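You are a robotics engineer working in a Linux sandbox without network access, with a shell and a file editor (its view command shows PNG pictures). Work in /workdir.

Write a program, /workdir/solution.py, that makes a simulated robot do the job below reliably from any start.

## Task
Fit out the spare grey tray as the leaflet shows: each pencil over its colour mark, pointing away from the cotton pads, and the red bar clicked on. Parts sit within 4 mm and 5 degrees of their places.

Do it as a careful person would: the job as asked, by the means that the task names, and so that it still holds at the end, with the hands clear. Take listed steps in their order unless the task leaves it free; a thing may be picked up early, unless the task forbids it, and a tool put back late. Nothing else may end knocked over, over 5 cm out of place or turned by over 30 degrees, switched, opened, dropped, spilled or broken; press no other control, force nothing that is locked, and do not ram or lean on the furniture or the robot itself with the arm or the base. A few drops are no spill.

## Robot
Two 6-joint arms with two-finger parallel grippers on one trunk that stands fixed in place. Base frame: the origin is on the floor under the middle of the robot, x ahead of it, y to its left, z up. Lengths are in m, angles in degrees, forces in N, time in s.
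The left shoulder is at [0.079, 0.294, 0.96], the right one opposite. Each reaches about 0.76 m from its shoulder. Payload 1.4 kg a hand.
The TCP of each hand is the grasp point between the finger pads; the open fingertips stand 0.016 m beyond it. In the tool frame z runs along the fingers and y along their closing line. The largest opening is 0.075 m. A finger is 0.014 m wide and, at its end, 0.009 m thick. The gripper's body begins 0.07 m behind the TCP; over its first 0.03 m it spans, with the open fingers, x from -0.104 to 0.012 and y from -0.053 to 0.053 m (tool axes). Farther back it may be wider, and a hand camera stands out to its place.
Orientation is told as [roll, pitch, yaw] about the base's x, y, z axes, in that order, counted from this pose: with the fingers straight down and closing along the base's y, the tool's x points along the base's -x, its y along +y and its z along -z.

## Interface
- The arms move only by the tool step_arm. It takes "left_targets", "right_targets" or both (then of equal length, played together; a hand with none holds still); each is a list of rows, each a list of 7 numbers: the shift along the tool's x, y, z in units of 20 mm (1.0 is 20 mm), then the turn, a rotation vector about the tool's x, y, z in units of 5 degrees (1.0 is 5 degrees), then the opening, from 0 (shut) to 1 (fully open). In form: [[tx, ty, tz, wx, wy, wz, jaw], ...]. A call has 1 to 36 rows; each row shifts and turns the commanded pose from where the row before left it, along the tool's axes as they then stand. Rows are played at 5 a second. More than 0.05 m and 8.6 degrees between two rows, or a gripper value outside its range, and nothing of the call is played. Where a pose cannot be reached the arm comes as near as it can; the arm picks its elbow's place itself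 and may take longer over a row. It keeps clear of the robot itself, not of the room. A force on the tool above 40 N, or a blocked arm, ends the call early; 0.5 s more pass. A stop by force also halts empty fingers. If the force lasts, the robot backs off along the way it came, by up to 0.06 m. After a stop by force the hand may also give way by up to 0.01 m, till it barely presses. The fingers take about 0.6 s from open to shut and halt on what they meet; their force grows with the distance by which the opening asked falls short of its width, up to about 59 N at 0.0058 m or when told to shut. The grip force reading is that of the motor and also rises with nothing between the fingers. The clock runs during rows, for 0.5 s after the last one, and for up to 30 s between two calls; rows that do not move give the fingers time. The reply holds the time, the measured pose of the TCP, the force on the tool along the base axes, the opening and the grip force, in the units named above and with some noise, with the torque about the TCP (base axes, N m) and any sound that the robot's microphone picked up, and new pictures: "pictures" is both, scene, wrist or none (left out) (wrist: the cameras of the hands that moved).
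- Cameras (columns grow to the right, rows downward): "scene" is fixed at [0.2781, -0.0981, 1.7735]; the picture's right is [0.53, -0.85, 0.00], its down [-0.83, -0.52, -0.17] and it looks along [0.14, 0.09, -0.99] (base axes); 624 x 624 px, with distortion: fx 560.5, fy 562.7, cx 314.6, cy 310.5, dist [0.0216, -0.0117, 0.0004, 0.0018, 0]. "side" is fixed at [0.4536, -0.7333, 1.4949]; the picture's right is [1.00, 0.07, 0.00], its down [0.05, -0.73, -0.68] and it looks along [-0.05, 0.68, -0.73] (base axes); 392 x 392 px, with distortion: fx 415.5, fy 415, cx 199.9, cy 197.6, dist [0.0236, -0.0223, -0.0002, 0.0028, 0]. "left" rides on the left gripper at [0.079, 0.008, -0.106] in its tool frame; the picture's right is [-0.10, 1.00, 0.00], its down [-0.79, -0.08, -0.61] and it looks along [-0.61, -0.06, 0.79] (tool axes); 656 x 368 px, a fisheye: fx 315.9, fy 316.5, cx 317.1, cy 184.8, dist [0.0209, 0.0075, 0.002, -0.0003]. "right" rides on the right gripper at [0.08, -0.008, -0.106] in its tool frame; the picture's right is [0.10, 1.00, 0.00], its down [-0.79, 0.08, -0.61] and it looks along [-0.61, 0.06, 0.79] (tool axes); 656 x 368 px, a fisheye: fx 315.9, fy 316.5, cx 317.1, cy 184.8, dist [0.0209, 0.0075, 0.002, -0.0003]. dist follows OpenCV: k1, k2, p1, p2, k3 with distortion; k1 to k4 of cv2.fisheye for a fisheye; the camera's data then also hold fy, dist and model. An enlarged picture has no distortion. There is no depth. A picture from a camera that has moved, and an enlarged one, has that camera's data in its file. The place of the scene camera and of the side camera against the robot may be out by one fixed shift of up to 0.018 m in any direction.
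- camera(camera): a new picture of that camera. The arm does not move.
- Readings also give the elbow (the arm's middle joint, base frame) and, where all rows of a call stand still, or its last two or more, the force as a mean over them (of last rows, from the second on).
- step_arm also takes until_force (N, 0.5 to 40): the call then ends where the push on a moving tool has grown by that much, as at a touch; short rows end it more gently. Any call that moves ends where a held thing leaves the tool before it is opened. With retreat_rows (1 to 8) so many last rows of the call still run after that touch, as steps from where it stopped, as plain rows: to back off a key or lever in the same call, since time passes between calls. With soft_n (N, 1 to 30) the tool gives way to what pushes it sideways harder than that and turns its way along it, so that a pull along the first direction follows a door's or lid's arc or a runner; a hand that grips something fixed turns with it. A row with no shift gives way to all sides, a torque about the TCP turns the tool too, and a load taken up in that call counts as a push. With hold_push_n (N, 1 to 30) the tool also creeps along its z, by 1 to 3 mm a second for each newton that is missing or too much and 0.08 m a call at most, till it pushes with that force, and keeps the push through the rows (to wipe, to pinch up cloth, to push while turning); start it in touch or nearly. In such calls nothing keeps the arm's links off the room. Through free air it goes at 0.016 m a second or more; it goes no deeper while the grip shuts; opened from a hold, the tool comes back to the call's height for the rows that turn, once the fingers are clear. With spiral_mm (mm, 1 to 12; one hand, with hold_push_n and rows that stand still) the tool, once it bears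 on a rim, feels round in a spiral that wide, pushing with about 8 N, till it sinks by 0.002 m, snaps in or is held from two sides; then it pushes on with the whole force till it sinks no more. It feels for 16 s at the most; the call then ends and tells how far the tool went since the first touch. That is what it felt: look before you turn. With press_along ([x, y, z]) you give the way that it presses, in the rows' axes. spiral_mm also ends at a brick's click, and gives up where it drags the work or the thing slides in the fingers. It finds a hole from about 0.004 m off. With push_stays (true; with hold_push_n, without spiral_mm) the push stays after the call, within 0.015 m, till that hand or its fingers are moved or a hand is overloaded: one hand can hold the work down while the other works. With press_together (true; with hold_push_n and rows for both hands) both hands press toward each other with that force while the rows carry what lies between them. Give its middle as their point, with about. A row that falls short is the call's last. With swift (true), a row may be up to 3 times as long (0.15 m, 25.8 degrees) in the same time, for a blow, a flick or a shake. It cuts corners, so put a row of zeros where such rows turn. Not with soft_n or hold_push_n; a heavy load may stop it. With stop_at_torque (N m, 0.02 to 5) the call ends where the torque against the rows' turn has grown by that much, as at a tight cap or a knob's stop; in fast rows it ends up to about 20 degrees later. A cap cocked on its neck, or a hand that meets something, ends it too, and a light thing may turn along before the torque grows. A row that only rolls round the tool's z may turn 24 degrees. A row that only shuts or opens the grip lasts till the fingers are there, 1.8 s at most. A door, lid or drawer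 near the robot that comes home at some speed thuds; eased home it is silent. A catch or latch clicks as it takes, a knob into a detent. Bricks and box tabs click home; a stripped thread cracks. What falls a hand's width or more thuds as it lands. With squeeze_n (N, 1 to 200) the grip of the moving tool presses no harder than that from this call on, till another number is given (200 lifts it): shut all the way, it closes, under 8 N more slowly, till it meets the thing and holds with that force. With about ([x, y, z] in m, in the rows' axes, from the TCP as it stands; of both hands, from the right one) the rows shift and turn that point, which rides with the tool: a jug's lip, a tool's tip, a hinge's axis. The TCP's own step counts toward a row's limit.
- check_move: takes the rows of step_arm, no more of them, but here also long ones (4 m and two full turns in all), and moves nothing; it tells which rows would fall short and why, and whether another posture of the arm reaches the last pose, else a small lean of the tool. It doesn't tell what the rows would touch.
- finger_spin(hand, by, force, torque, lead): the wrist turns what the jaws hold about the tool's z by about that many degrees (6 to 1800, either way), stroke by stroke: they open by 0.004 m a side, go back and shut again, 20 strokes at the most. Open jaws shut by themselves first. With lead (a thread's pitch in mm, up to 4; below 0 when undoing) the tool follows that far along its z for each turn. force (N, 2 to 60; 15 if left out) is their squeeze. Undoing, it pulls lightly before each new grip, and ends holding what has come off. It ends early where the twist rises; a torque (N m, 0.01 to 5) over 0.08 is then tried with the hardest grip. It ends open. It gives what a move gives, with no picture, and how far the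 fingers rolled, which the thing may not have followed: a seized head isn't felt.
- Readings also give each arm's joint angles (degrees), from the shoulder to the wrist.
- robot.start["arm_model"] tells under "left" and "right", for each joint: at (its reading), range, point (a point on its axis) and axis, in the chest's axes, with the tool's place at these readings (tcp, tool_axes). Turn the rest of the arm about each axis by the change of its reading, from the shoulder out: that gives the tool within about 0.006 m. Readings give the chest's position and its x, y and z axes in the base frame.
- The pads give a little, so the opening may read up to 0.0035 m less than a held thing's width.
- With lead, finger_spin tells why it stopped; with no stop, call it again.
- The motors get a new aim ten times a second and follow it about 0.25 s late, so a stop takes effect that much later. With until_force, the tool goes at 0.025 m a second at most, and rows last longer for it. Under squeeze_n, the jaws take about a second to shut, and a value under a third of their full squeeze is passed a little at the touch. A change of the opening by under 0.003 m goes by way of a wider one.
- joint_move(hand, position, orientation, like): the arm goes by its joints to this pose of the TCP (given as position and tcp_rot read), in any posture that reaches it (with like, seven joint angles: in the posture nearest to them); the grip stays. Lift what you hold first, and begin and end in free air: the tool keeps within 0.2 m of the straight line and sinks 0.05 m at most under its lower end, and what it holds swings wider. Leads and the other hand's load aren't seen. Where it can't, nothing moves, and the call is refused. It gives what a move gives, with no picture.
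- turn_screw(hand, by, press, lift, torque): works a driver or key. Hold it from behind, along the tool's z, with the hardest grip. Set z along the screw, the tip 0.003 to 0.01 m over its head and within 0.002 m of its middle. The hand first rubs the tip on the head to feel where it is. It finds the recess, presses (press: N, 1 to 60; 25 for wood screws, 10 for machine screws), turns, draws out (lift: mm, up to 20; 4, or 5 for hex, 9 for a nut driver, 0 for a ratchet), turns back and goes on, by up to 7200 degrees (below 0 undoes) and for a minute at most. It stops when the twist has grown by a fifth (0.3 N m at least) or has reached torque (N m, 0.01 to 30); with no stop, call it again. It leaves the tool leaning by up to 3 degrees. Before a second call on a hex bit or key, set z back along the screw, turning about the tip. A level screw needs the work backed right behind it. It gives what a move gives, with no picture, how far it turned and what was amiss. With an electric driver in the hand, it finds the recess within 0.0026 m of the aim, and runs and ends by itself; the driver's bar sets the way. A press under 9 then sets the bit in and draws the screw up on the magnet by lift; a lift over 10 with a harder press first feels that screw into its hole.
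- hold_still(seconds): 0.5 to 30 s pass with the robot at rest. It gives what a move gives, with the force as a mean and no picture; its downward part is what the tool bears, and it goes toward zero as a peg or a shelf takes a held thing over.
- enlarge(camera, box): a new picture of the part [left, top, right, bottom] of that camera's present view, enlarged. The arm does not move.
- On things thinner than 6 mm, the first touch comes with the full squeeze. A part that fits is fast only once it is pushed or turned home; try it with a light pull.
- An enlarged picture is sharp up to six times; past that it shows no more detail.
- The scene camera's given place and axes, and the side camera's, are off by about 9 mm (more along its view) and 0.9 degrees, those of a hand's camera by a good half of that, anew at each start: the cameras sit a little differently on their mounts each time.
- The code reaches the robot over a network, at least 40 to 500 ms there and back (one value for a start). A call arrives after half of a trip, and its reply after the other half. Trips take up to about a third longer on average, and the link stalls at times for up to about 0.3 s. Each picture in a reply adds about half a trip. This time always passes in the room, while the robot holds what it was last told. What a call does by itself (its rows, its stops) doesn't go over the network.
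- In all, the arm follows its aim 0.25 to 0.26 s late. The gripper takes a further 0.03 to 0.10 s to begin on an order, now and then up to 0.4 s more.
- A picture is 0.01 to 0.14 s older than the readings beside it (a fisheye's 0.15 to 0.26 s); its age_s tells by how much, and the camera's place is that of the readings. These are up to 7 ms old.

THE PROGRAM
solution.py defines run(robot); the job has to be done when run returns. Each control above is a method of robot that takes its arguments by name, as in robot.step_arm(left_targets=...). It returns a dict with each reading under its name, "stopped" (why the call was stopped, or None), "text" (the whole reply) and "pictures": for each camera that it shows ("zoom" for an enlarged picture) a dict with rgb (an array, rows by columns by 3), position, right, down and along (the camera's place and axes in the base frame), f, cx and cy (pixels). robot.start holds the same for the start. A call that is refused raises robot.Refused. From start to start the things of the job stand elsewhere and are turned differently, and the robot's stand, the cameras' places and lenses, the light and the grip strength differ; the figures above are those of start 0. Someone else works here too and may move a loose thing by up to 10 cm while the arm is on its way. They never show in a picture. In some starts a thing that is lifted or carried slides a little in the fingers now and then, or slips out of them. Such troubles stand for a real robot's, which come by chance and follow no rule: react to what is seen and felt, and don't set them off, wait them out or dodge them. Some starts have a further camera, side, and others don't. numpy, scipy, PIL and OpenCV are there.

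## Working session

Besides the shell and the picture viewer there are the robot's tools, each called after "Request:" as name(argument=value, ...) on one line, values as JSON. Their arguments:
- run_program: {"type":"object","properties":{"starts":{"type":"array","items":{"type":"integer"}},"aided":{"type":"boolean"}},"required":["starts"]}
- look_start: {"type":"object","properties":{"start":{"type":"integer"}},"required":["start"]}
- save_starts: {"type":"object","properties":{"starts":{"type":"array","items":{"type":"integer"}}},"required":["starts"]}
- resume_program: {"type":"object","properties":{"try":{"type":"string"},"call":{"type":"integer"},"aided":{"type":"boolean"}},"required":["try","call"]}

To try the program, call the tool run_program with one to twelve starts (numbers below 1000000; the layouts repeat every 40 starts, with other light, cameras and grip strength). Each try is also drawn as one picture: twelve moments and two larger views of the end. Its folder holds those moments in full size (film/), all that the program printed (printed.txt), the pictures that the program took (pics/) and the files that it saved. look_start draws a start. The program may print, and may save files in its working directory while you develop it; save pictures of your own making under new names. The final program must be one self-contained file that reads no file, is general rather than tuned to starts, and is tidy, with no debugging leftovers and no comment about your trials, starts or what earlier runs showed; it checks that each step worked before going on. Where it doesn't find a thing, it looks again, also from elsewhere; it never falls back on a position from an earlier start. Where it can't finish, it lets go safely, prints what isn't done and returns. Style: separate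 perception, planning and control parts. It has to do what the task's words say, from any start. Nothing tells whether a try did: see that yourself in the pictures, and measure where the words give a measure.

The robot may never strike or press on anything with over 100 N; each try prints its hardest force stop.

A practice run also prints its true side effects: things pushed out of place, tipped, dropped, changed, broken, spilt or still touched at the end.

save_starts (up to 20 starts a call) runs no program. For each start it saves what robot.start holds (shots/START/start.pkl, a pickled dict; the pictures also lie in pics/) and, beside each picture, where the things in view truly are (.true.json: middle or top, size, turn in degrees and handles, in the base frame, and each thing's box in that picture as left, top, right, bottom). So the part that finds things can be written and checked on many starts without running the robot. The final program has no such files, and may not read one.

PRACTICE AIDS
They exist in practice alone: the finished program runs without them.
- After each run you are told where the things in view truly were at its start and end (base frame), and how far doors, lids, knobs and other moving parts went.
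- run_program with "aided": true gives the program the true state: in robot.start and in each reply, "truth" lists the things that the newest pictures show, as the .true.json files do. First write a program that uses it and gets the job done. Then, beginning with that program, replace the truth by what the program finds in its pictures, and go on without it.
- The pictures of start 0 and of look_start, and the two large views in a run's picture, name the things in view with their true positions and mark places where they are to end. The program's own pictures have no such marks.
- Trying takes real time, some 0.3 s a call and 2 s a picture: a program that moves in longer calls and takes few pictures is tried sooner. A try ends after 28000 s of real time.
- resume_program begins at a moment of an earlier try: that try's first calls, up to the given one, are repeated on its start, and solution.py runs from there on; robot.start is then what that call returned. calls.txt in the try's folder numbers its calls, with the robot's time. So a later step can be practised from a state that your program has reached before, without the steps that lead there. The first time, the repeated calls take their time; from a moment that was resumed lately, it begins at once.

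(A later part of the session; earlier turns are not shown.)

```bash
cd /workdir && cat src/30_view.py src/31_fit.py src/40_kinematics.py dev/lib.py
```

```text
# ======================================================================
# Perception: pictures and the fit of models to their edges
# ======================================================================


class View:
    """One picture, its lens and its camera's pose: as read (`given`) and as found (`pose`)."""

    def __init__(self, picture):
        axes = np.column_stack([picture["right"], picture["down"], picture["along"]])
        u, _, vt = np.linalg.svd(axes)
        self.given = pose(u @ vt, np.array(picture["position"]) * 1000)
        self.pose = self.given
        self.rgb = np.asarray(picture["rgb"])
        self.tone = np.log(self.rgb.astype(np.float32) + 8)
        self.size = np.array(self.rgb.shape[1::-1])
        self.focal = np.array([picture["f"], picture.get("fy", picture["f"])], float)
        self.centre = np.array([picture["cx"], picture["cy"]], float) - PIXEL_ORIGIN
        self.dist = np.array(picture.get("dist", [0] * 5), float)
        self.fisheye = picture.get("model") == "fisheye"

    def lens(self, points):
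        """Pixels of points that are given in the camera's frame."""
        x, y, z = np.moveaxis(points, -1, 0)
        k = self.dist
        if self.fisheye:
            r = np.hypot(x, y) + 1e-9
            a = np.arctan2(r, z)
            a2 = np.minimum(a * a, 2.5)
            scale = a * (1 + a2 * (k[0] + a2 * (k[1] + a2 * (k[2] + a2 * k[3])))) / r
            u, v = x * scale, y * scale
        else:
            z = np.maximum(z, 1e-3)
            x, y = x / z, y / z
            r2 = np.minimum(x * x + y * y, 1.5)
            scale = 1 + r2 * (k[0] + r2 * (k[1] + r2 * k[4]))
            u = x * scale + 2 * k[2] * x * y + k[3] * (r2 + 2 * x * x)
            v = y * scale + 2 * k[3] * x * y + k[2] * (r2 + 2 * y * y)
        return np.stack([u, v], -1) * self.focal + self.centre

    def project(self, points):
        return self.lens(carry(inverse(self.pose), points))

    def rays(self, pixels):
        """Directions, in the frame of `pose`, in which pixels look."""
        flat = (pixels - self.centre) / self.focal
        for _ in range(4):
            if self.fisheye:
                a = np.linalg.norm(flat, axis=-1, keepdims=True)
                ray = np.concatenate([unit(flat) * np.sin(a), np.cos(a)], -1)
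            else:
                ray = np.concatenate([flat, np.ones_like(flat[..., :1])], -1)
            flat = flat + 0.97 * (pixels - self.lens(ray)) / self.focal
        return unit(ray) @ self.pose[:3, :3].T

    def shows(self, pixels, margin=2):
        inside = ((pixels >= margin) & (pixels <= self.size - 1 - margin)).all(-1)
        if self.fisheye:
            inside &= np.linalg.norm((pixels - self.centre) / self.focal, axis=-1) < 1.06
        return inside

    def sample(self, pixels):
        """Log colours at a grid or a list of pixels."""
        grid = np.float32(pixels if pixels.ndim == 3 else pixels[None])
        tones = cv2.remap(self.tone, grid[..., 0], grid[..., 1], cv2.INTER_LINEAR,
                          borderMode=cv2.BORDER_REPLICATE)
        return tones.reshape(pixels.shape[:-1] + (3,))
def tone_of(materials, normals):
    """The expected log colour of faces, up to the picture's own brightness and cast."""
    return np.array([TONES[m] for m in materials]) - SIDE_SHADE * (1 - normals[:, 2:].clip(0, 1))


def shade_split(tones):
    """Log colours as two hue values and a brightness that counts for less."""
    r, g, b = np.moveaxis(tones, -1, 0)
    return np.stack([(r - g) * 0.7, (r + g - 2 * b) * 0.41, (r + g + b) * 0.2], -1)


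class Outline:
    """Points on the edges of a body that a view should show against another material."""

    def __init__(self, view, solids, body_pose, scenery, spacing=6.0):
        body = placed(solids, body_pose)
        eye = view.pose[:3, 3]
        points, tangents, owners = self._silhouette(view, body, eye, spacing)
        pixels = view.project(points)
        along = unit(view.project(points + 0.2 * tangents) - pixels)
        normals = along[:, ::-1] * [1, -1]
        centres = np.array([s.corners.mean(0) for s in body])[owners]
        inward = view.project(points + 0.2 * unit(centres - points)) - pixels
        normals *= -np.sign((inward * normals).sum(1))[:, None]

        everything = body + list(scenery)
        names = np.array([s.material for s in everything] + [UNKNOWN])
        probes = pixels + np.array([-0.4, -1.5, 0.6, 2.0])[:, None, None] * normals
        index, ranges, faces = cast(everything, eye, view.rays(probes.reshape(-1, 2)))
        seen, ranges, faces = names[index].reshape(4, -1), ranges.reshape(4, -1), faces.reshape(4, -1, 3)
        own = np.linalg.norm(points - eye, axis=1)
        slack = 1.0 + 6 * own / view.focal[0]
        keep = ((seen[0] == names[owners]) & (seen[1] == seen[0]) & (seen[2] == seen[3])
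                & (seen[2] != seen[0]) & (seen[2] != UNKNOWN)
                & (ranges[0] > own - slack) & (ranges[2] > own - slack))
        contrast = np.zeros((len(points), 3))
        if keep.any():
            contrast[keep] = shade_split(tone_of(seen[3][keep], faces[3][keep])
                                         - tone_of(seen[1][keep], faces[1][keep]))
        keep &= np.linalg.norm(contrast, axis=1) > 0.13
        self.view, self.normals, self.contrast = view, normals[keep], contrast[keep]
        self.points = carry(inverse(body_pose), points[keep])
        self.owners, self.materials = owners[keep], seen[0][keep]

    @staticmethod
    def _silhouette(view, body, eye, spacing):
        points, tangents, owners = [np.zeros((0, 3))], [np.zeros((0, 3))], [np.zeros(0, int)]
        for i, solid in enumerate(body):
            if not len(solid.edges):
                continue
            facing = np.sign(solid.planes[:, :3] @ eye + solid.planes[:, 3])
            middles = solid.edges.mean(1)
            touching = np.abs(middles @ solid.planes[:, :3].T + solid.planes[:, 3]) < 0.01
            for a, b in solid.edges[np.abs(touching @ facing) < touching.sum(1)]:
                length = np.linalg.norm(b - a)
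                shares = np.linspace(0, 1, 17)
                track = view.project(a + shares[:, None] * (b - a))
                parts = np.linalg.norm(np.diff(track, axis=0), axis=1).clip(1e-6, 400)
                run = np.r_[0, np.cumsum(parts)]
                if run[-1] > 3:
                    count = max(1, int(run[-1] / spacing))
                    share = np.interp((np.arange(count) + 0.5) / count * run[-1], run, shares)
                    points.append(a + share[:, None] * (b - a))
                    tangents.append(np.tile((b - a) / length, (count, 1)))
                    owners.append(np.full(count, i))
        points, tangents, owners = map(np.concatenate, (points, tangents, owners))
        inside = view.shows(view.project(points), 4)
        return points[inside], tangents[inside], owners[inside]

    def search(self, pixels, reach):
        """Offsets along the normals to the edges that look as expected, and which were found."""
        steps = np.arange(-math.ceil(reach) - 3, math.ceil(reach) + 3.1, 0.5)
        along = self.normals[:, ::-1] * [1, -1]
        line = pixels[:, None] + steps[None, :, None] * self.normals[:, None]
        tones = sum(self.view.sample(line + k * along[:, None]) for k in (-1.2, 0, 1.2)) / 3
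        before = (tones[:, 1:-11] + tones[:, 2:-10] + tones[:, 3:-9]) / 3
        after = (tones[:, 11:-1] + tones[:, 10:-2] + tones[:, 9:-3]) / 3
        change = shade_split(after - before)
        size = np.linalg.norm(self.contrast, axis=1)[:, None]
        match = (change * self.contrast[:, None]).sum(2) / size
        stray = np.sqrt(np.maximum((change ** 2).sum(2) - match ** 2, 0))
        score = (np.minimum(match, 1.1 * size + 0.1 * match) - 0.5 * stray) / size
        rows = np.arange(len(pixels))
        best = (score * (1 - 0.3 * (steps[6:-6] / (reach + 1)) ** 2)).argmax(1)
        colours = np.exp(tones)
        direction = unit(np.exp(after[rows, best]) - np.exp(before[rows, best]))
        slope = ((colours[:, 2:] - colours[:, :-2]) * direction[:, None]).sum(2)
        window = best[:, None] + 5 + np.arange(-3, 4)
        peak = window[rows, slope[rows[:, None], window].argmax(1)]
        window = peak[:, None] + np.arange(-2, 3)
        weight = np.maximum(slope[rows[:, None], window] - 0.4 * slope[rows, peak][:, None], 0) + 1e-9
        offsets = (weight * steps[window + 1]).sum(1) / weight.sum(1)
        found = (score[rows, best] > 0.22) & (match[rows, best] > 0.05) & self.view.shows(pixels, 3)
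        return offsets, found


class Fit:
    """A body's pose fitted to its edges in some views.

    `spread` (6 x k) holds the small motions, in the body's frame, that the guess may be out by.
    `share` is the part of the edge points that lie on an edge of the picture after the fit.
    """

    def __init__(self, views, solids, guess, spread, scenery, reach):
        self.guess, self.spread, self.pose = guess, np.asarray(spread, float), guess
        self.state = np.zeros(self.spread.shape[1])
        self.information = np.eye(len(self.state))
        self.share, self.count = 0.0, 0
        drawn = None
        for limit in self._reaches(reach):
            if drawn is None or self._moved(drawn) > 1.5:
                self.outlines = [Outline(v, solids, self.pose, scenery) for v in views]
                self.outlines = [o for o in self.outlines if len(o.points)]
                drawn = self.pose
            if not self.outlines:
                return
            self._improve(limit)

    @staticmethod
    def _reaches(reach):
        while reach > 3:
            yield reach
            reach *= 0.6
        yield from (3, 2.5)

    def _moved(self, drawn):
        return np.percentile(np.linalg.norm(self._pixels(self.pose) - self._pixels(drawn), axis=1), 90)

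    def _pixels(self, t):
        return np.concatenate([o.view.project(carry(t, o.points)) for o in self.outlines])

    def _pose_at(self, state):
        return self.guess @ nudge(self.spread @ state)

    def _improve(self, reach):
        normals = np.concatenate([o.normals for o in self.outlines])
        pixels = self._pixels(self.pose)
        searches = [o.search(o.view.project(carry(self.pose, o.points)), reach) for o in self.outlines]
        offsets, found = map(np.concatenate, zip(*searches))
        slopes = np.stack([((self._pixels(self._pose_at(self.state + 0.01 * e)) - pixels)
                            * normals).sum(1) / 0.01 for e in np.eye(len(self.state))], 1)
        owners = np.concatenate([o.owners for o in self.outlines])
        trust = found / (1 + np.bincount(owners)[owners] / 25) / (EDGE_NOISE + 0.15 * reach) ** 2
        step = np.zeros_like(self.state)
        for scale in np.geomspace(max(reach * 0.7, 1.0), max(reach * 0.25, 0.6), 6):
            weights = trust / (1 + ((offsets - slopes @ step) / scale) ** 2) ** 2
            self.information = slopes.T @ (weights[:, None] * slopes) + np.eye(len(step))
            step = np.linalg.solve(self.information, slopes.T @ (weights * offsets) - self.state)
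        self.state = self.state + step
        self.pose = self._pose_at(self.state)
        self.matched = found & (np.abs(offsets - slopes @ step) < 1.3)
        self.count, self.share = int(self.matched.sum()), self.matched.mean()

    @property
    def covariance(self):
        return self.spread @ np.linalg.solve(self.information, self.spread.T)
# ======================================================================
# Planning: arm kinematics, and the error between readings and the true hand
# ======================================================================

JOINTS = [0, 1, 3, 4, 5, 6]


def tool_reading(reply, hand):
    rotation = Rotation.from_euler("xyz", reply[hand + "_tcp_rot"], degrees=True).as_matrix()
    return pose(rotation @ np.diag([-1.0, 1, -1]), np.array(reply[hand + "_position"]) * 1000)


class Kinematics:
    """An arm in the base frame: a turning shoulder, three pitch joints, a swing and a roll."""

    ZERO = np.array([0.0, 0, 90, 0, 90, 0])

    def __init__(self, start, hand):
        model = start["arm_model"][hand]
        chest = shift(*np.array(start["chest position"]) * 1000)
        self.low, self.high = np.array(model["range"])[JOINTS].T
        self.points = carry(chest, np.array(model["point"])[JOINTS] * 1000)
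        self.axes = unit(np.array(model["axis"])[JOINTS])
        self.tool = chest @ pose(np.array(model["tool_axes"]).T, np.array(model["tcp"]) * 1000)
        self.points, axes, tool = self.chain(2 * self.ZERO - np.array(model["at"])[JOINTS])
        self.points[:, 1] = self.points[0, 1]
        self.axes, self.tool = np.round(axes), pose(np.round(tool[:3, :3]), tool[:3, 3])
        self.tool[1, 3] = self.points[0, 1]
        self.wrist = np.array([self.points[4, 0], self.points[0, 1], self.points[5, 2]])
        self.points[3, 2] = self.wrist[2]

    def chain(self, joints):
        """The joints' points and axes and the tool's pose."""
        t, points, axes = np.eye(4), [], []
        for point, axis, angle in zip(self.points, self.axes, np.radians(joints - self.ZERO)):
            points.append(carry(t, point))
            axes.append(t[:3, :3] @ axis)
            rotation = rotation_of(axis * angle)
            t = t @ pose(rotation, point - rotation @ point)
        return np.array(points), np.array(axes), t @ self.tool

    def forward(self, joints):
        return self.chain(joints)[2]

    def solve(self, target):
        """The joint angles for a pose, elbow up; None if it is too far or too near."""
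        wrist = carry(target @ inverse(self.tool), self.wrist) - self.points[0]
        azimuth = heading(wrist)
        rotation = turn(Z_AXIS, -azimuth)[:3, :3] @ target[:3, :3] @ self.tool[:3, :3].T
        swing = math.asin(np.clip(rotation[1, 0], -1, 1))
        pitch = math.atan2(-rotation[2, 0], rotation[0, 0])
        roll = math.atan2(-rotation[1, 2], rotation[1, 1])
        shoulder, upper, fore = np.diff(self.points[:4], axis=0)
        link = self.wrist[0] - self.points[3, 0]
        out = math.hypot(*wrist[:2]) - shoulder[0] - link * math.cos(pitch)
        up = wrist[2] - shoulder[2] + link * math.sin(pitch)
        a, b = np.linalg.norm(upper), np.linalg.norm(fore)
        cosine = (out * out + up * up - a * a - b * b) / (2 * a * b)
        if abs(cosine) > 1:
            return None
        bend = math.acos(cosine)
        lean = math.atan2(out, up) - math.atan2(b * math.sin(bend), a + b * cosine)
        second = lean - math.atan2(upper[0], upper[2])
        third = lean + bend - math.atan2(fore[0], fore[2]) - second
        angles = np.degrees([0, second, third, pitch - second - third,
                             swing * self.axes[4, 2], roll * self.axes[5, 0]])
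        angles[0] = azimuth * self.axes[0, 2]
        return self.ZERO + wrap(angles)

    def slack(self, joints):
        """Degrees to the nearest joint limit or to the stretched elbow; negative if beyond."""
        if joints is None:
            return -90.0
        return min((joints - self.low).min(), (self.high - joints).min(), (joints[2] - 26) / 2)

    def jacobian(self, joints):
        """Small tool motions (tool frame) per degree of each joint, and the joints' loads."""
        points, axes, tool = self.chain(joints)
        rotation = tool[:3, :3]
        slopes = np.vstack([rotation.T @ np.cross(axes, tool[:3, 3] - points).T * math.radians(1),
                            rotation.T @ axes.T])
        masses = [((points[1] + points[2]) / 2, 1.3, 2), ((points[2] + points[3]) / 2, 1.0, 3),
                  (points[4], 0.5, 4), (carry(tool, (-40, 0, -110)), 0.9, 6)]
        loads = np.zeros(6)
        for centre, mass, carriers in masses:
            loads[:carriers] += (np.cross(centre - points, (0, 0, -0.0098 * mass)) * axes).sum(1)[:carriers]
        return slopes, loads
import glob,pickle,json,os,sys
from PIL import Image
PIXEL_ORIGIN=0.5
_src=''.join(open(f).read()+'\n\n' for f in sorted(glob.glob('/workdir/src/*.py')))
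open('/tmp/_all.py','w').write(_src)
exec(compile(_src,'/tmp/_all.py','exec'))
np.set_printoptions(precision=2,suppress=True,linewidth=170)
def save(name,im): Image.fromarray(np.ascontiguousarray(im)).save('/workdir/v/'+name+'.png')
def start(s):
    d=pickle.load(open(f'/workdir/shots/{s}/start.pkl','rb'))
    t={}
    for f in glob.glob(f'/workdir/shots/{s}/pics/*.true.json'):
        for x in json.load(open(f))['things']: t[(x['name'],tuple(x['centre']))]=x
    return d,list(t.values())
def tray_xy(things):
    for x in things:
        if x['name']=='tray divider': return np.array(x['centre'][:2])*1000-[175,120]
def tile(ims,n):
    h=max(i.shape[0] for i in ims);w=max(i.shape[1] for i in ims)
    ims=[np.pad(i,((0,h-i.shape[0]),(0,w-i.shape[1]),(0,0))) for i in ims]
    while len(ims)%n: ims.append(np.zeros_like(ims[0]))
    return np.vstack([np.hstack(ims[i:i+n]) for i in range(0,len(ims),n)])
def planeview(v,o,eu,ev,ur,vr,s,grid=10,gain=1.0):
    """rectify on plane o+u*eu+v*ev; u to the right, v upward"""
    us=np.arange(ur[0],ur[1],1/s); vs=np.arange(vr[1],vr[0],-1/s)
    P=np.array(o,float)+us[None,:,None]*np.array(eu)+vs[:,None,None]*np.array(ev)
    px=v.project(P).astype(np.float32)
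    im=cv2.remap(v.rgb,px[...,0],px[...,1],cv2.INTER_CUBIC)
    im=np.clip(im*gain,0,255).astype(np.uint8)
    if grid:
        for u in np.arange(np.ceil(ur[0]/grid)*grid,ur[1],grid):
            c=int(round((u-ur[0])*s)); im[::6,min(c,im.shape[1]-1)]=(0,255,255); cv2.putText(im,'%g'%u,(c+1,10),0,.35,(255,255,255),1)
        for w in np.arange(np.ceil(vr[0]/grid)*grid,vr[1],grid):
            r=int(round((vr[1]-w)*s)); im[min(r,im.shape[0]-1),::6]=(0,255,255); cv2.putText(im,'%g'%w,(0,r-1),0,.35,(255,255,255),1)
    return im
```

View /workdir/start0/pics/000_scene.png

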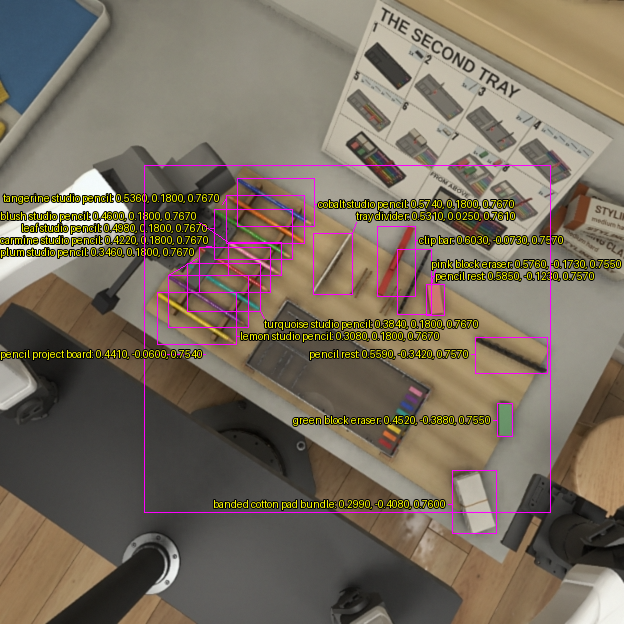

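```bash
cd /workdir && cat dev/model0.py dev/base0.py dev/t2.py dev/t4.py dev/t7.py dev/t8.py; cat solution.py | head -80; ls /tmp/*.pkl v runs/006_start0 runs/006_start0/film
```

```text
EDGE_NOISE=.6; SIDE_SHADE=.45; UNKNOWN='?'
COL=dict(wood=(165,140,95),table=(150,150,143),tray=(88,80,70),wall=(62,60,57),rim=(105,105,105),rail=(125,92,62),
 red=(180,35,35),orange=(225,110,25),yellow=(220,195,40),green=(60,150,50),turquoise=(35,150,140),blue=(40,65,160),purple=(105,45,125),pink=(215,115,150),
 cedar=(205,155,110),divider=(195,195,185),rest=(48,48,48),bar=(170,55,48),pads=(200,195,185),pink_eraser=(205,110,105),green_eraser=(80,135,85),finger=(50,48,45))
TONES={k:np.log(np.array(v)+8.) for k,v in COL.items()}
COLOURS=['red','orange','yellow','green','turquoise','blue','purple','pink']
D=dict(bx0=-85,bx1=255,by0=-305,by1=375,floor=2,pitch=15.5,mw=4,my0=-146.5,my1=-122.5,wx=69.5,wy=153.5,rimx=68.5,rimy=152.5,rimr=1.5,rimz=28.5,
  wmz0=10,wmz1=24,wmw=4,wyi=151.5,railh=21,railw=4,rail0=230,rail1=320,rx0=-66,rx1=236,notch=6.5,hx0=145,hx1=205,hh=8,hin=3.4,hout=7.4,h0=55,h1=-10,
  cin=71,cout=77,cyin=155,cyout=161,ch=8,cxe=51,cye=135,pz=19,pr=3.6,px=-48,py=275,cone=17.5)
def rod(r,axis,span,centre,mat,n=12,r2=None):
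    a=np.arange(n)*2*np.pi/n
    return Solid([np.insert(np.array(centre)+q*np.array([np.cos(t),np.sin(t)]),axis,s) for t in a for s,q in zip(span,(r,r2 or r))],mat)
def board(d,pencils=True):
    g=type('G',(),d)
    S=[box((g.bx0,g.bx1),(g.by0,g.by1),(-8,0),'wood'),box((-100,330),(-360,470),(-30,-8),'table',False),
       box((-g.wx+1,g.wx-1),(-g.wy+1,g.wy-1),(0,g.floor),'tray',False)]
    for i,c in enumerate(COLOURS):
        x=(i-3.5)*g.pitch
        S.append(box((x-g.mw,x+g.mw),(g.my0,g.my1),(g.floor-.05,g.floor+.05),c))
        S.append(box((x-g.wmw,x+g.wmw),(-g.wyi-.05,-g.wyi+.05),(g.wmz0,g.wmz1),c))
    for s in(-1,1):
        S.append(box((s*(g.wx-2),s*g.wx),(-149,149),(0,28),'wall'))
        S.append(box((-65,65),(s*g.wyi,s*g.wy),(0,28),'wall'))
        S.append(rod(g.rimr,1,(-149,149),(s*g.rimx,g.rimz),'rim'))
        S.append(rod(g.rimr,0,(-65,65),(s*g.rimy,g.rimz),'rim'))
        for t in(-1,1):
            S.append(box((s*64,s*70.5),(t*148,t*154.5),(0,30.5),UNKNOWN,False))
            S.append(box((s*g.cin,s*g.cout),(t*g.cye,t*g.cyout),(0,g.ch),'rail'))
            S.append(box((s*g.cxe,s*g.cout),(t*g.cyin,t*g.cyout),(0,g.ch),'rail'))
        for y in(g.h0,g.h1): S.append(box((g.hx0,g.hx1),(y+s*g.hin,y+s*g.hout),(0,g.hh),'rail'))
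    for y in(g.rail0,g.rail1):
        xs=[g.rx0-g.notch]+[g.px+38*i for i in range(8)]+[g.rx1+g.notch]
        S.append(box((g.rx0,g.rx1),(y-g.railw,y+g.railw),(0,g.railh-g.notch),'rail'))
            S.append(prism([(max(a,g.rx0),g.railh-g.notch),(min(b,g.rx1),g.railh-g.notch),(b-g.notch,g.railh),(a+g.notch,g.railh)],1,(y-g.railw,y+g.railw),'rail'))
    if pencils:
      for i,c in enumerate(['yellow','purple','turquoise','red','pink','green','orange','blue']):
        s=1 if c in('turquoise','orange') else -1
        S.append(rod(g.pr,1,(g.py-s*87.5,g.py+s*(87.5-g.cone)),(g.px+38*i,g.pz),c,16))
        S.append(rod(g.pr,1,(g.py+s*(87.5-g.cone),g.py+s*87.5),(g.px+38*i,g.pz),UNKNOWN,8,.4)); S[-1].edges=np.zeros((0,2,3))
    return S
def hand(op):
    S=[box((-104,14),(-55,55),(-110,-60),UNKNOWN,False)]
    for s in(-1,1):
        S.append(Solid([(x,s*(op/2+y),z) for x,y,z in[(8,-1,18),(-8,-1,18),(8,5,18),(-8,5,18),(10,-1,-65),(-65,-1,-65),(10,28,-50),(10,28,-65),(-65,28,-65)]],UNKNOWN,False))
    return S
MOUNT={}
for h,s in(('left',1),('right',-1)):
    pass
def rpy(r): return Rotation.from_euler('xyz',r,degrees=True).as_matrix()@np.diag([-1.,1,-1])
def tool(r,h): return pose(rpy(r[h+'_tcp_rot']),np.array(r[h+'_position'])*1000)
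def show(view,fits,scale=1,gamma=.8):
    im=np.clip((view.rgb/255.)**gamma*255,0,255).astype(np.uint8)
    im=cv2.resize(im,None,fx=scale,fy=scale,interpolation=cv2.INTER_CUBIC)
    for f in fits:
        k=0
        for o in getattr(f,'outlines',[]):
            m=f.matched[k:k+len(o.points)];k+=len(o.points)
            if o.view is view:
                for p,ok in zip(view.project(carry(f.pose,o.points)),m):
                    q=((p+.5)*scale-.5)*16
                    cv2.circle(im,(int(q[0]),int(q[1])),16,(0,255,0) if ok else (255,0,255),-1,cv2.LINE_AA,4)
    return im
def camfit(views,S,guess,sp,occ,reach):
    """guess: camera pose; occ in camera frame"""
    for v in views: v.pose=guess
    Sc=placed(S,inverse(guess))
    f=Fit(views,Sc,guess,sp,placed(occ,guess),reach)
    f.cam=guess@inverse(f.pose)@guess
    return f
import numpy as np, pickle, time
from scipy.spatial.transform import Rotation as Rot
R0=np.diag([-1.,1,-1])
def rpy(r): return Rot.from_euler('xyz',r,degrees=True).as_matrix()@R0
class X:
    def __init__(s,robot):
        s.r=robot; s.last=robot.start; s.log=[]
        s.cmd={h:(np.array(s.last[h+'_position']),rpy(s.last[h+'_tcp_rot'])) for h in('left','right')}
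        s.jaw={'left':1.,'right':1.}
    def pose(s,h): return np.array(s.last[h+'_position']),rpy(s.last[h+'_tcp_rot'])
    def rows(s,h,p,R,step=.025,ang=7,n=None):
        p0,Q0=s.cmd[h]; w=Rot.from_matrix(Q0.T@R).as_rotvec()
        n=n or int(max(1,np.ceil(np.linalg.norm(p-p0)/step),np.ceil(np.degrees(np.linalg.norm(w))/ang)))
        rows=[]
        for i in range(n):
            Q=Q0@Rot.from_rotvec(w*i/n).as_matrix()
            rows.append([*(Q.T@(p-p0)/n/.02),*(np.degrees(w)/n/5),s.jaw[h]])
        return [[float(v) for v in r] for r in rows]
    def go(s,h,p,r,pics='none',hold=0,tag='',step=.025,n=None,**k):
        p=np.array(p,float);R=rpy(r) if np.size(r)==3 else r
        rows=s.rows(h,p,R,step=step,n=n)+[[0,0,0,0,0,0,s.jaw[h]]]*hold
        t=time.time()
        while rows:
            s.last=s.r.step_arm(**{h+'_targets':rows[:36]},pictures=pics if len(rows)<=36 else 'none',**k); rows=rows[36:]
        s.cmd[h]=(p,R)
        q,Q=s.pose(h)
        s.pr(tag,h,'cmd',p.round(4),'err mm',((q-p)*1e3).round(1),'deg',np.degrees(Rot.from_matrix(Q@R.T).as_rotvec()).round(1),'F',s.last[h+'_wrist_force'],'op',s.last[h+'_opening'],s.last['stopped'],'t',s.last['time_s'],'real %.1f'%(time.time()-t))
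        s.log.append((tag,h,p,R,s.last))
        return s.last
    def zoom(s,c,box,tag=''):
        t=time.time()
        r=s.r.enlarge(camera=c,box=box); s.log.append((tag,c,box,None,r)); s.pr('zoom',tag,'real %.1f'%(time.time()-t),r['text'],r['pictures']['zoom']['rgb'].shape); return r
    def cam(s,c,tag=''):
        t=time.time()
        r=s.r.camera(camera=c); s.log.append((tag,c,None,None,r)); s.pr('cam',tag,'real %.1f'%(time.time()-t)); return r
    def save(s): pickle.dump((s.r.start,s.log),open('log.pkl','wb'))
    def pr(s,*a): print(*a,file=open('out.txt','a'))
    def goto(s,h,p,r,**k):
        s.cmd[h]=s.pose(h) if any('out of reach' in k for k in s.last) else s.cmd[h]
        return s.go(h,p,r,**k)
def proj(pic,P):
    d=np.array(P)-pic['position']; z=d@pic['along']
    return pic['f']*(d@pic['right'])/z+pic['cx'],pic['f']*(d@pic['down'])/z+pic['cy']
exec(open('/workdir/dev/lib.py').read())
def rough(st,s):
    v=View(st['pictures']['scene'])
    T=json.load(open(f'shots/{s}/pics/000_scene.true.json'))['things']
    O=np.r_[tray_xy(T),748.]
    obs=[]
    for x in T:
        if x['tilt']==0 and ('eraser' in x['name'] or 'lemon' in x['name'] or 'plum' in x['name'] or 'divider' in x['name'] or 'bundle' in x['name']or 'turq' in x['name']):
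            c=carry(pose(None,np.array(x['centre'])*1000-O)@turn(Z_AXIS,x['yaw']),np.array(list(itertools.product(*[(-s*500,s*500) for s in x['size']]))))
            obs.append((c,np.array(x['box'])))
    g=shift(*-O)@v.given
    def res(s):
        v.pose=g@nudge(s); r=[]
        for c,b in obs:
            p=v.project(c); r+=list((p.min(0)+p.max(0))/2-(b[:2]+b[2:])/2)
        return np.r_[r,s/np.array([9,9,9,.9,.9,.9])*.5]
    s=least_squares(res,np.zeros(6),loss='soft_l1',f_scale=.5); res(s.x); print(s.x,s.fun)
    return v.pose,O
if __name__=='__main__':
  ims=[]
  for s in (5,14):
    st,log=pickle.load(open(f'runs/005_start{s}/log.pkl','rb'))
    P,O=rough(st,s)
    T=[t for t in st['truth'] if 'rest' in t['name'] or 'bar' in t['name'] or 'bundle' in t['name']]
    Z=[r for tag,h,p,R,r in log if tag in('pencil rest','clip bar','banded cotton pad bundle')]
    for t,r in zip(T,Z):
        if s==5 and 'bundle' not in t['name'] and t['centre'][0]!=.537 or s==14 and 'bar' in t['name'] or s==5 and 'bundle' in t['name']:
            v=View(r['pictures']['zoom']); v.pose=P
            c=np.array(t['centre'])*1000-O; c[2]=t['foot_top_z'][1]*1000-748
            a=t['yaw']+(0 if 'bundle' in t['name'] else 90)
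            Rz=turn(Z_AXIS,a)[:3,:3]
            print(t, P[:3,3]-c, (P[:3,3]-c)@Rz)
            ims.append(planeview(v,c,Rz[:,0],Rz[:,1],(-80,80),(-16,16) if 'bundle' not in t['name'] else (-26,26),8,gain=1.6 if 'bundle' not in t['name'] else 1))
  save('a',np.vstack(ims))
__name__='x'
exec(open('/workdir/dev/t2.py').read()); exec(open('/workdir/dev/model0.py').read())
import time
S=board(D)
sets=[];ims=[]
for s in (5,14):
    st,log=pickle.load(open(f'runs/005_start{s}/log.pkl','rb'))
    P,O=rough(st,s)
    vs=[View(r['pictures']['zoom']) for tag,h,p,R,r in log if tag in('tray','holders','rack','board')]
    f=camfit(vs[-1:],S,P,np.diag([5,5,5,.5,.5,.5]),[],5); f=camfit(vs,S,f.cam,np.diag([5,5,5,.5,.5,.5]),[],5)
    print('scene',f.share,f.count,step_of(inverse(P)@f.cam)); sets.append((vs,f.cam,[],s,'scene'))
    for i,(tag,h,p,R,r) in enumerate(log):
        if tag=='w':
            v=View(r['pictures'][h]); vs=[v]
            if log[i+1][0]=='wz': vs.append(View(log[i+1][4]['pictures']['zoom']))
            g=shift(*-O)@v.given; T=shift(*-O)@tool(r,h)
            occ=placed(hand(75),inverse(g)@T)
            t=time.time()
            if len(vs)==1: corr=np.eye(4)
            best=None
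            for k in range(1 if len(vs)>1 else 30):
                rng=np.random.default_rng(k)
                f=camfit(vs[:1],S,g@corr@nudge(rng.normal(size=6)*[3,3,3,2.5,2.5,2.5]*(k>0)),np.diag([8,8,8,3,3,3]),occ,25)
                if best is None or f.count>best.count: best=f
                if f.share>.6: break
            f=camfit(vs,S,best.cam,np.diag([8,8,8,3,3,3]),occ,6)
            if f.share>.5: corr=inverse(g)@f.cam; sets.append((vs,f.cam,occ,s,h,r))
            print(s,h,k,'%.2f'%f.share,f.count,step_of(inverse(g)@f.cam),np.sqrt(np.diag(f.covariance)),'%.1fs'%(time.time()-t))
            ims.append(show(v,[f]))
pickle.dump([(x[0],x[1],x[2],x[3],x[4],x[5:]) for x in sets],open('/tmp/sets.pkl','wb')) if 0 else None
save('a',tile(ims[:2]+ims[3:5]+ims[9:11],2))
pickle.dump([dict(views=[v.__dict__ for v in x[0]],cam=x[1],occ=[o.__dict__ for o in x[2]],start=x[3],hand=x[4],reply={k:v for k,v in x[5].items() if k!='pictures'} if len(x)>5 else None) for x in sets],open('/tmp/sets.pkl','wb'))
exec(open('/workdir/dev/lib.py').read()); exec(open('/workdir/dev/model0.py').read()); exec(open('/workdir/dev/ba.py').read())
st,log=pickle.load(open('runs/006_start0/log.pkl','rb'))
# nominal mounts
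for h in('left','right'):
    M=[]
    for k in range(20):
        d,t=start(k); M.append(step_of(inverse(tool(d,h))@View(d['pictures'][h]).given))
    print(h,np.mean(M,0),np.std(M,0),[ (round(start(k)[0]['pictures'][h]['f']),round(start(k)[0]['pictures'][h]['cx'])) for k in range(4)])
F=[(r,View(log[i+1][4]['pictures']['zoom'])) for i,(tag,h,p,R,r) in enumerate(log) if tag=='f']
picks=dict(tip=[(228,321),(270,318),(306,315)],kink=[(205,356),(248,355),(288,356)],ou=[(88,476),(152,472),(208,470)],bo=[(73,505),(142,501),(200,499)],bn=[(146,503),(216,499),(281,497)])
for k,ps in picks.items():
    def res(P):
        o=[]
        for (r,v),p in zip(F,ps):
            v.pose=inverse(tool(r,'left'))@v.given
            o+=list(v.project(np.array([P[0],-P[1]-r['left_opening']*500,P[2]]))-p)
        return o
    s=least_squares(res,[0,0,0.]); print(k,s.x,s.fun)
# side view by the other hand
for i,(tag,h,p,R,r) in enumerate(log):
    if tag=='oz': last=(log[i-1][4],View(r['pictures']['zoom']))
r,v=last; v.pose=inverse(tool(r,'left'))@v.given
for p in [(905-656,1012-656),(943-656,1018-656),(745-656,1140-656),(680-656,1190-656),(905-656,1305-656)]:
    d=v.rays(np.array([p],float))[0]; print(p,v.pose[:3,3]+d*(-42-v.pose[1,3])/d[1])
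exec(open('/workdir/dev/lib.py').read()); exec(open('/workdir/dev/model0.py').read()); exec(open('/workdir/dev/ba.py').read())
TONES['light']=np.log(np.array([150,140,115.])+8)
FD=dict(z0=16,a0=5.6,b0=-5.5,t0=3,z1=-11,a1=5.5,b1=-24,t1=7.9,z2=-50,a2=6,t2=24,b3=-52,i1=.7,i2=2.,i0=0,k1=.7,k2=2)
def fingers(d,op):
    g=type('G',(),d); S=[]
    for s in(-1,1):
        def P(x,y,z): return (x,s*(op/2+y),z)
        S.append(Solid([P(g.a0,g.i0,g.z0),P(g.b0,g.i0,g.z0),P(g.a0,g.t0,g.z0),P(g.b0,g.t0,g.z0),P(g.a1,g.i1,g.z1),P(g.b1,g.i1,g.z1),P(g.a1,g.t1,g.z1),P(g.b1,g.t1*.5,g.z1)],'finger'))
        S.append(Solid([P(g.a1,g.i1,g.z1),P(g.b1,g.i1,g.z1),P(g.a1,g.t1,g.z1),P(g.b1,g.t1*.5,g.z1),P(g.a2,g.i2,g.z2),P(g.a2,g.t2,g.z2),P(g.b3,g.i2,g.z2),P(g.b3,10,g.z2)],'finger'))
    S.append(box((-104,14),(-80,80),(-110,-54),UNKNOWN,False))
    S.append(box((-3000,3000),(-3000,3000),(300,310),'light',False)); S.append(box((-310,-300),(-3000,3000),(-3000,3000),'light',False))
    return S
st,log=pickle.load(open('runs/006_start0/log.pkl','rb'))
sets=[]
for i,(tag,h,p,R,r) in enumerate(log):
    if tag=='f':
        vs=[View(log[i+k][4]['pictures']['zoom']) for k in(1,2)]
        sets.append(dict(views=vs,cam=shift(8.5,2.6,2.5)@inverse(tool(r,'left'))@vs[0].given,occ=[],arg=(r['left_opening']*1000,)))
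keys=['z0','a0','b0','t0','z1','a1','b1','t1','a2','t2','b3','i0','i1','i2']
# shared camera: alternate
for it in range(5):
    FD=bundle(fingers,FD,keys,sets,3,(6,5,4) if it<2 else (3,3,2.5),prior=4,posesd=[1e-3]*6)
    fs=[]
    for s in sets:
        for v in s['views']: v.pose=s['cam']
        f=Fit(s['views'],fingers(FD,*s['arg'])[:4],np.eye(4),np.diag([1e-3,3,1e-3,.6,1e-3,.6]),fingers(FD,*s['arg'])[4:],8); fs.append(f); print(step_of(f.pose),f.share)
    m=nudge(np.mean([step_of(f.pose) for f in fs],0))
    ims=[show(s['views'][k],[f]) for k in(0,1) for s,f in zip(sets,fs)]
    for s in sets: s['cam']=inverse(m)@s['cam']
save('a',tile([i[250:] if k<3 else i[150:556] for k,i in enumerate(ims)],3))
M={'left':[],'right':[]}
for k in list(range(20))+list(range(40,60)):
    d,t=start(k)
    for h in M:
        v=View(d['pictures'][h]); v.pose=inverse(tool(d,h))@v.given; S=fingers(FD,d[h+'_opening']*1000)
        f=Fit([v],S[:4],np.eye(4),np.diag([4,4,4,1,1,1]),S[4:],35)
        if f.share>.75: M[h].append(step_of(f.pose))
for h in M: print(h,len(M[h]),np.mean(M[h],0),np.std(M[h],0))
print(np.sqrt(np.diag(f.covariance)))
pickle.dump(FD,open('/tmp/FD.pkl','wb'))
import numpy as np, pickle, time
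from scipy.spatial.transform import Rotation as Rot
R0=np.diag([-1.,1,-1])
def rpy(r): return Rot.from_euler('xyz',r,degrees=True).as_matrix()@R0
class X:
    def __init__(s,robot):
        s.r=robot; s.last=robot.start; s.log=[]
        s.cmd={h:(np.array(s.last[h+'_position']),rpy(s.last[h+'_tcp_rot'])) for h in('left','right')}
        s.jaw={'left':1.,'right':1.}
    def pose(s,h): return np.array(s.last[h+'_position']),rpy(s.last[h+'_tcp_rot'])
    def rows(s,h,p,R,step=.025,ang=7,n=None):
        p0,Q0=s.cmd[h]; w=Rot.from_matrix(Q0.T@R).as_rotvec()
        n=n or int(max(1,np.ceil(np.linalg.norm(p-p0)/step),np.ceil(np.degrees(np.linalg.norm(w))/ang)))
        rows=[]
        for i in range(n):
            Q=Q0@Rot.from_rotvec(w*i/n).as_matrix()
            rows.append([*(Q.T@(p-p0)/n/.02),*(np.degrees(w)/n/5),s.jaw[h]])
        return [[float(v) for v in r] for r in rows]
    def go(s,h,p,r,pics='none',hold=0,tag='',step=.025,n=None,**k):
        p=np.array(p,float);R=rpy(r) if np.size(r)==3 else r
        rows=s.rows(h,p,R,step=step,n=n)+[[0,0,0,0,0,0,s.jaw[h]]]*hold
        t=time.time()
        while rows:
            s.last=s.r.step_arm(**{h+'_targets':rows[:36]},pictures=pics if len(rows)<=36 else 'none',**k); rows=rows[36:]
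        s.cmd[h]=(p,R)
        q,Q=s.pose(h)
        s.pr(tag,h,'cmd',p.round(4),'err mm',((q-p)*1e3).round(1),'deg',np.degrees(Rot.from_matrix(Q@R.T).as_rotvec()).round(1),'F',s.last[h+'_wrist_force'],'op',s.last[h+'_opening'],s.last['stopped'],'t',s.last['time_s'],'real %.1f'%(time.time()-t))
        s.log.append((tag,h,p,R,s.last))
        return s.last
    def zoom(s,c,box,tag=''):
        t=time.time()
        r=s.r.enlarge(camera=c,box=box); s.log.append((tag,c,box,None,r)); s.pr('zoom',tag,'real %.1f'%(time.time()-t),r['text'],r['pictures']['zoom']['rgb'].shape); return r
    def cam(s,c,tag=''):
        t=time.time()
        r=s.r.camera(camera=c); s.log.append((tag,c,None,None,r)); s.pr('cam',tag,'real %.1f'%(time.time()-t)); return r
    def save(s): pickle.dump((s.r.start,s.log),open('log.pkl','wb'))
    def pr(s,*a): print(*a,file=open('out.txt','a'))
    def goto(s,h,p,r,**k):
        s.cmd[h]=s.pose(h) if any('out of reach' in k for k in s.last) else s.cmd[h]
        return s.go(h,p,r,**k)
def proj(pic,P):
    d=np.array(P)-pic['position']; z=d@pic['along']
    return pic['f']*(d@pic['right'])/z+pic['cx'],pic['f']*(d@pic['down'])/z+pic['cy']
def run(robot):
    x=X(robot)
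    try:
        h='left'
        x.go(h,[.38,.42,.83],[0,0,30])
        for j in (1,.5,0.1):
            x.jaw[h]=j
            x.go(h,[.38,.42,.83],[0,0,30],'wrist',5,'f'); x.zoom(h,[100,0,540,368],'fz'); x.zoom(h,[220,100,420,300],'fy')
        x.jaw[h]=1
        x.go(h,[.33,.22,.86],[0,0,-90])
        x.go('right',[.3,-.3,.86],[0,0,60]); x.go('right',[.33,-.02,.83],[-35,0,90][::1] and Rot.from_euler('x',45,degrees=True).as_matrix()@rpy([0,0,90]),'wrist',2,'o'); x.zoom('right',[220,100,420,300],'oz')
        x.go(h,[.33,.15,.86],[0,0,0]); x.zoom('right',[220,100,420,300],'oz')
        x.go(h,[.3,.42,.98],[0,0,0])
        h='right'
        x.go(h,[.356,-.12,.86],[0,0,0])
        rng=np.random.default_rng(0)
        def dither(p,amps,d,w,per):
            rows=[]
            R=rpy([0,0,0])
            for i,a in enumerate(list(amps)+[0]):
                s=a*(-1)**i
                q=np.array(p)+np.array(d)*s/1000; Q=Rot.from_rotvec(np.radians(w)*s).as_matrix()@R
                rows+=x.rows(h,q,Q,n=1)+[[0,0,0,0,0,0,1]]*(per-1); x.cmd[h]=(q,Q)
            x.last=robot.step_arm(right_targets=rows,pictures='none')
            q,Q=x.pose(h)
            return np.r_[(q-p)*1e3,np.degrees(Rot.from_matrix(Q@R.T).as_rotvec())]
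        for name,amps,d,w,per in [('none',[],[0,0,0],[0,0,0],2),
              ('A1',np.linspace(1,.2,9),[4,4,-4],[.8,.8,.8],1),
              ('A2',np.linspace(1,.2,6),[4,4,-4],[.8,.8,.8],2),
              ('B2',np.linspace(1,.2,6),[4,-4,4],[.8,.8,.8],2),
              ('C1',np.linspace(1,.1,16),[6,6,-6],[1,1,1],1),
              ('D1',np.ones(10),[2,2,-2],[.4,.4,.4],1)]:
            E=[]
            for k in range(5):
                p=np.array([.356,-.12,.83])+rng.uniform(-.02,.02,3)
                x.go(h,p,[0,0,0])
                E.append(dither(p,amps,d,w,per))
/tmp/D2.pkl
/tmp/FD.pkl
/tmp/p0.pkl
/tmp/sets.pkl

runs/006_start0:
calls.txt
film
film.png
log.pkl
out.txt
pics
printed.txt
solution.py

runs/006_start0/film:
00_0s.png
01_10s.png
02_24s.png
03_37s.png
04_51s.png
05_64s.png
06_77s.png
07_90s.png
08_107s.png
09_122s.png
10_138s.png
11_145s.png

v:
a.png
b.png
m0.png
m1.png
```

```bash
cd /workdir && python -c "
import json,glob
f=sorted(glob.glob('shots/0/pics/*.true.json'))
print(f)
print(json.dumps(json.load(open(f[2])))[:3500])
"; cat runs/006_start0/calls.txt | head; tail -30 runs/006_start0/printed.txt | cut -c1-300
```

```text
['shots/0/pics/000_left.true.json', 'shots/0/pics/000_right.true.json', 'shots/0/pics/000_scene.true.json', 'shots/0/pics/000_side.true.json']
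{"time_s": 0.0, "things": [{"name": "tray divider", "centre": [0.531, 0.025, 0.761], "size": [0.003, 0.133, 0.026], "yaw": -90.0, "tilt": 0, "foot_top_z": [0.748, 0.774], "box": [313, 233, 352, 294]}, {"name": "pencil rest", "centre": [0.559, -0.342, 0.757], "size": [0.006, 0.133, 0.018], "yaw": -174.0, "tilt": 0, "foot_top_z": [0.748, 0.766], "box": [475, 337, 547, 373]}, {"name": "pencil rest", "centre": [0.585, -0.123, 0.757], "size": [0.006, 0.133, 0.018], "yaw": -85.0, "tilt": 0, "foot_top_z": [0.748, 0.766], "box": [397, 249, 431, 314]}, {"name": "carmine studio pencil", "centre": [0.422, 0.18, 0.767], "size": [0.175, 0.007, 0.007], "yaw": -90.0, "tilt": 0, "foot_top_z": [0.763, 0.771], "box": [199, 247, 270, 292]}, {"name": "tangerine studio pencil", "centre": [0.536, 0.18, 0.767], "size": [0.175, 0.007, 0.007], "yaw": 90.0, "tilt": 0, "foot_top_z": [0.763, 0.771], "box": [226, 195, 304, 243]}, {"name": "lemon studio pencil", "centre": [0.308, 0.18, 0.767], "size": [0.175, 0.007, 0.007], "yaw": -90.0, "tilt": 0, "foot_top_z": [0.763, 0.771], "box": [157, 292, 236, 344]}, {"name": "leaf studio pencil", "centre": [0.498, 0.18, 0.767], "size": [0.175, 0.007, 0.007], "yaw": -90.0, "tilt": 0, "foot_top_z": [0.763, 0.771], "box": [214, 209, 292, 259]}, {"name": "turquoise studio pencil", "centre": [0.384, 0.18, 0.767], "size": [0.175, 0.007, 0.007], "yaw": 90.0, "tilt": 0, "foot_top_z": [0.763, 0.771], "box": [187, 263, 260, 311]}, {"name": "cobalt studio pencil", "centre": [0.574, 0.18, 0.767], "size": [0.175, 0.007, 0.007], "yaw": -90.0, "tilt": 0, "foot_top_z": [0.763, 0.771], "box": [237, 178, 314, 226]}, {"name": "plum studio pencil", "centre": [0.346, 0.18, 0.767], "size": [0.175, 0.007, 0.007], "yaw": -90.0, "tilt": 0, "foot_top_z": [0.763, 0.771], "box": [168, 275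, 248, 327]}, {"name": "blush studio pencil", "centre": [0.46, 0.18, 0.767], "size": [0.175, 0.007, 0.007], "yaw": -90.0, "tilt": 0, "foot_top_z": [0.763, 0.771], "box": [228, 242, 281, 275]}, {"name": "banded cotton pad bundle", "centre": [0.299, -0.408, 0.76], "size": [0.096, 0.044, 0.025], "yaw": 48.0, "tilt": 8, "foot_top_z": [0.74, 0.779], "box": [452, 470, 496, 533]}, {"name": "pink block eraser", "centre": [0.576, -0.173, 0.755], "size": [0.024, 0.056, 0.015], "yaw": -52.0, "tilt": 0, "foot_top_z": [0.748, 0.763], "box": [426, 284, 444, 315]}, {"name": "green block eraser", "centre": [0.452, -0.388, 0.755], "size": [0.024, 0.056, 0.015], "yaw": -61.0, "tilt": 0, "foot_top_z": [0.748, 0.763], "box": [497, 403, 512, 436]}, {"name": "clip bar", "centre": [0.603, -0.073, 0.757], "size": [0.014, 0.147, 0.023], "yaw": 96.0, "tilt": 2, "foot_top_z": [0.743, 0.771], "box": [377, 226, 415, 296]}, {"name": "pencil project board", "centre": [0.441, -0.06, 0.754], "size": [0.68, 0.34, 0.029], "yaw": -90.0, "tilt": 0, "foot_top_z": [0.74, 0.769], "box": [144, 165, 550, 512]}]}
1 2.9 s step_arm
2 4.7 s step_arm
3 4.9 s enlarge
4 5.1 s enlarge
5 7.6 s step_arm
6 7.8 s enlarge
7 7.9 s enlarge
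8 10.0 s step_arm
9 10.2 s enlarge
10 10.3 s enlarge
```

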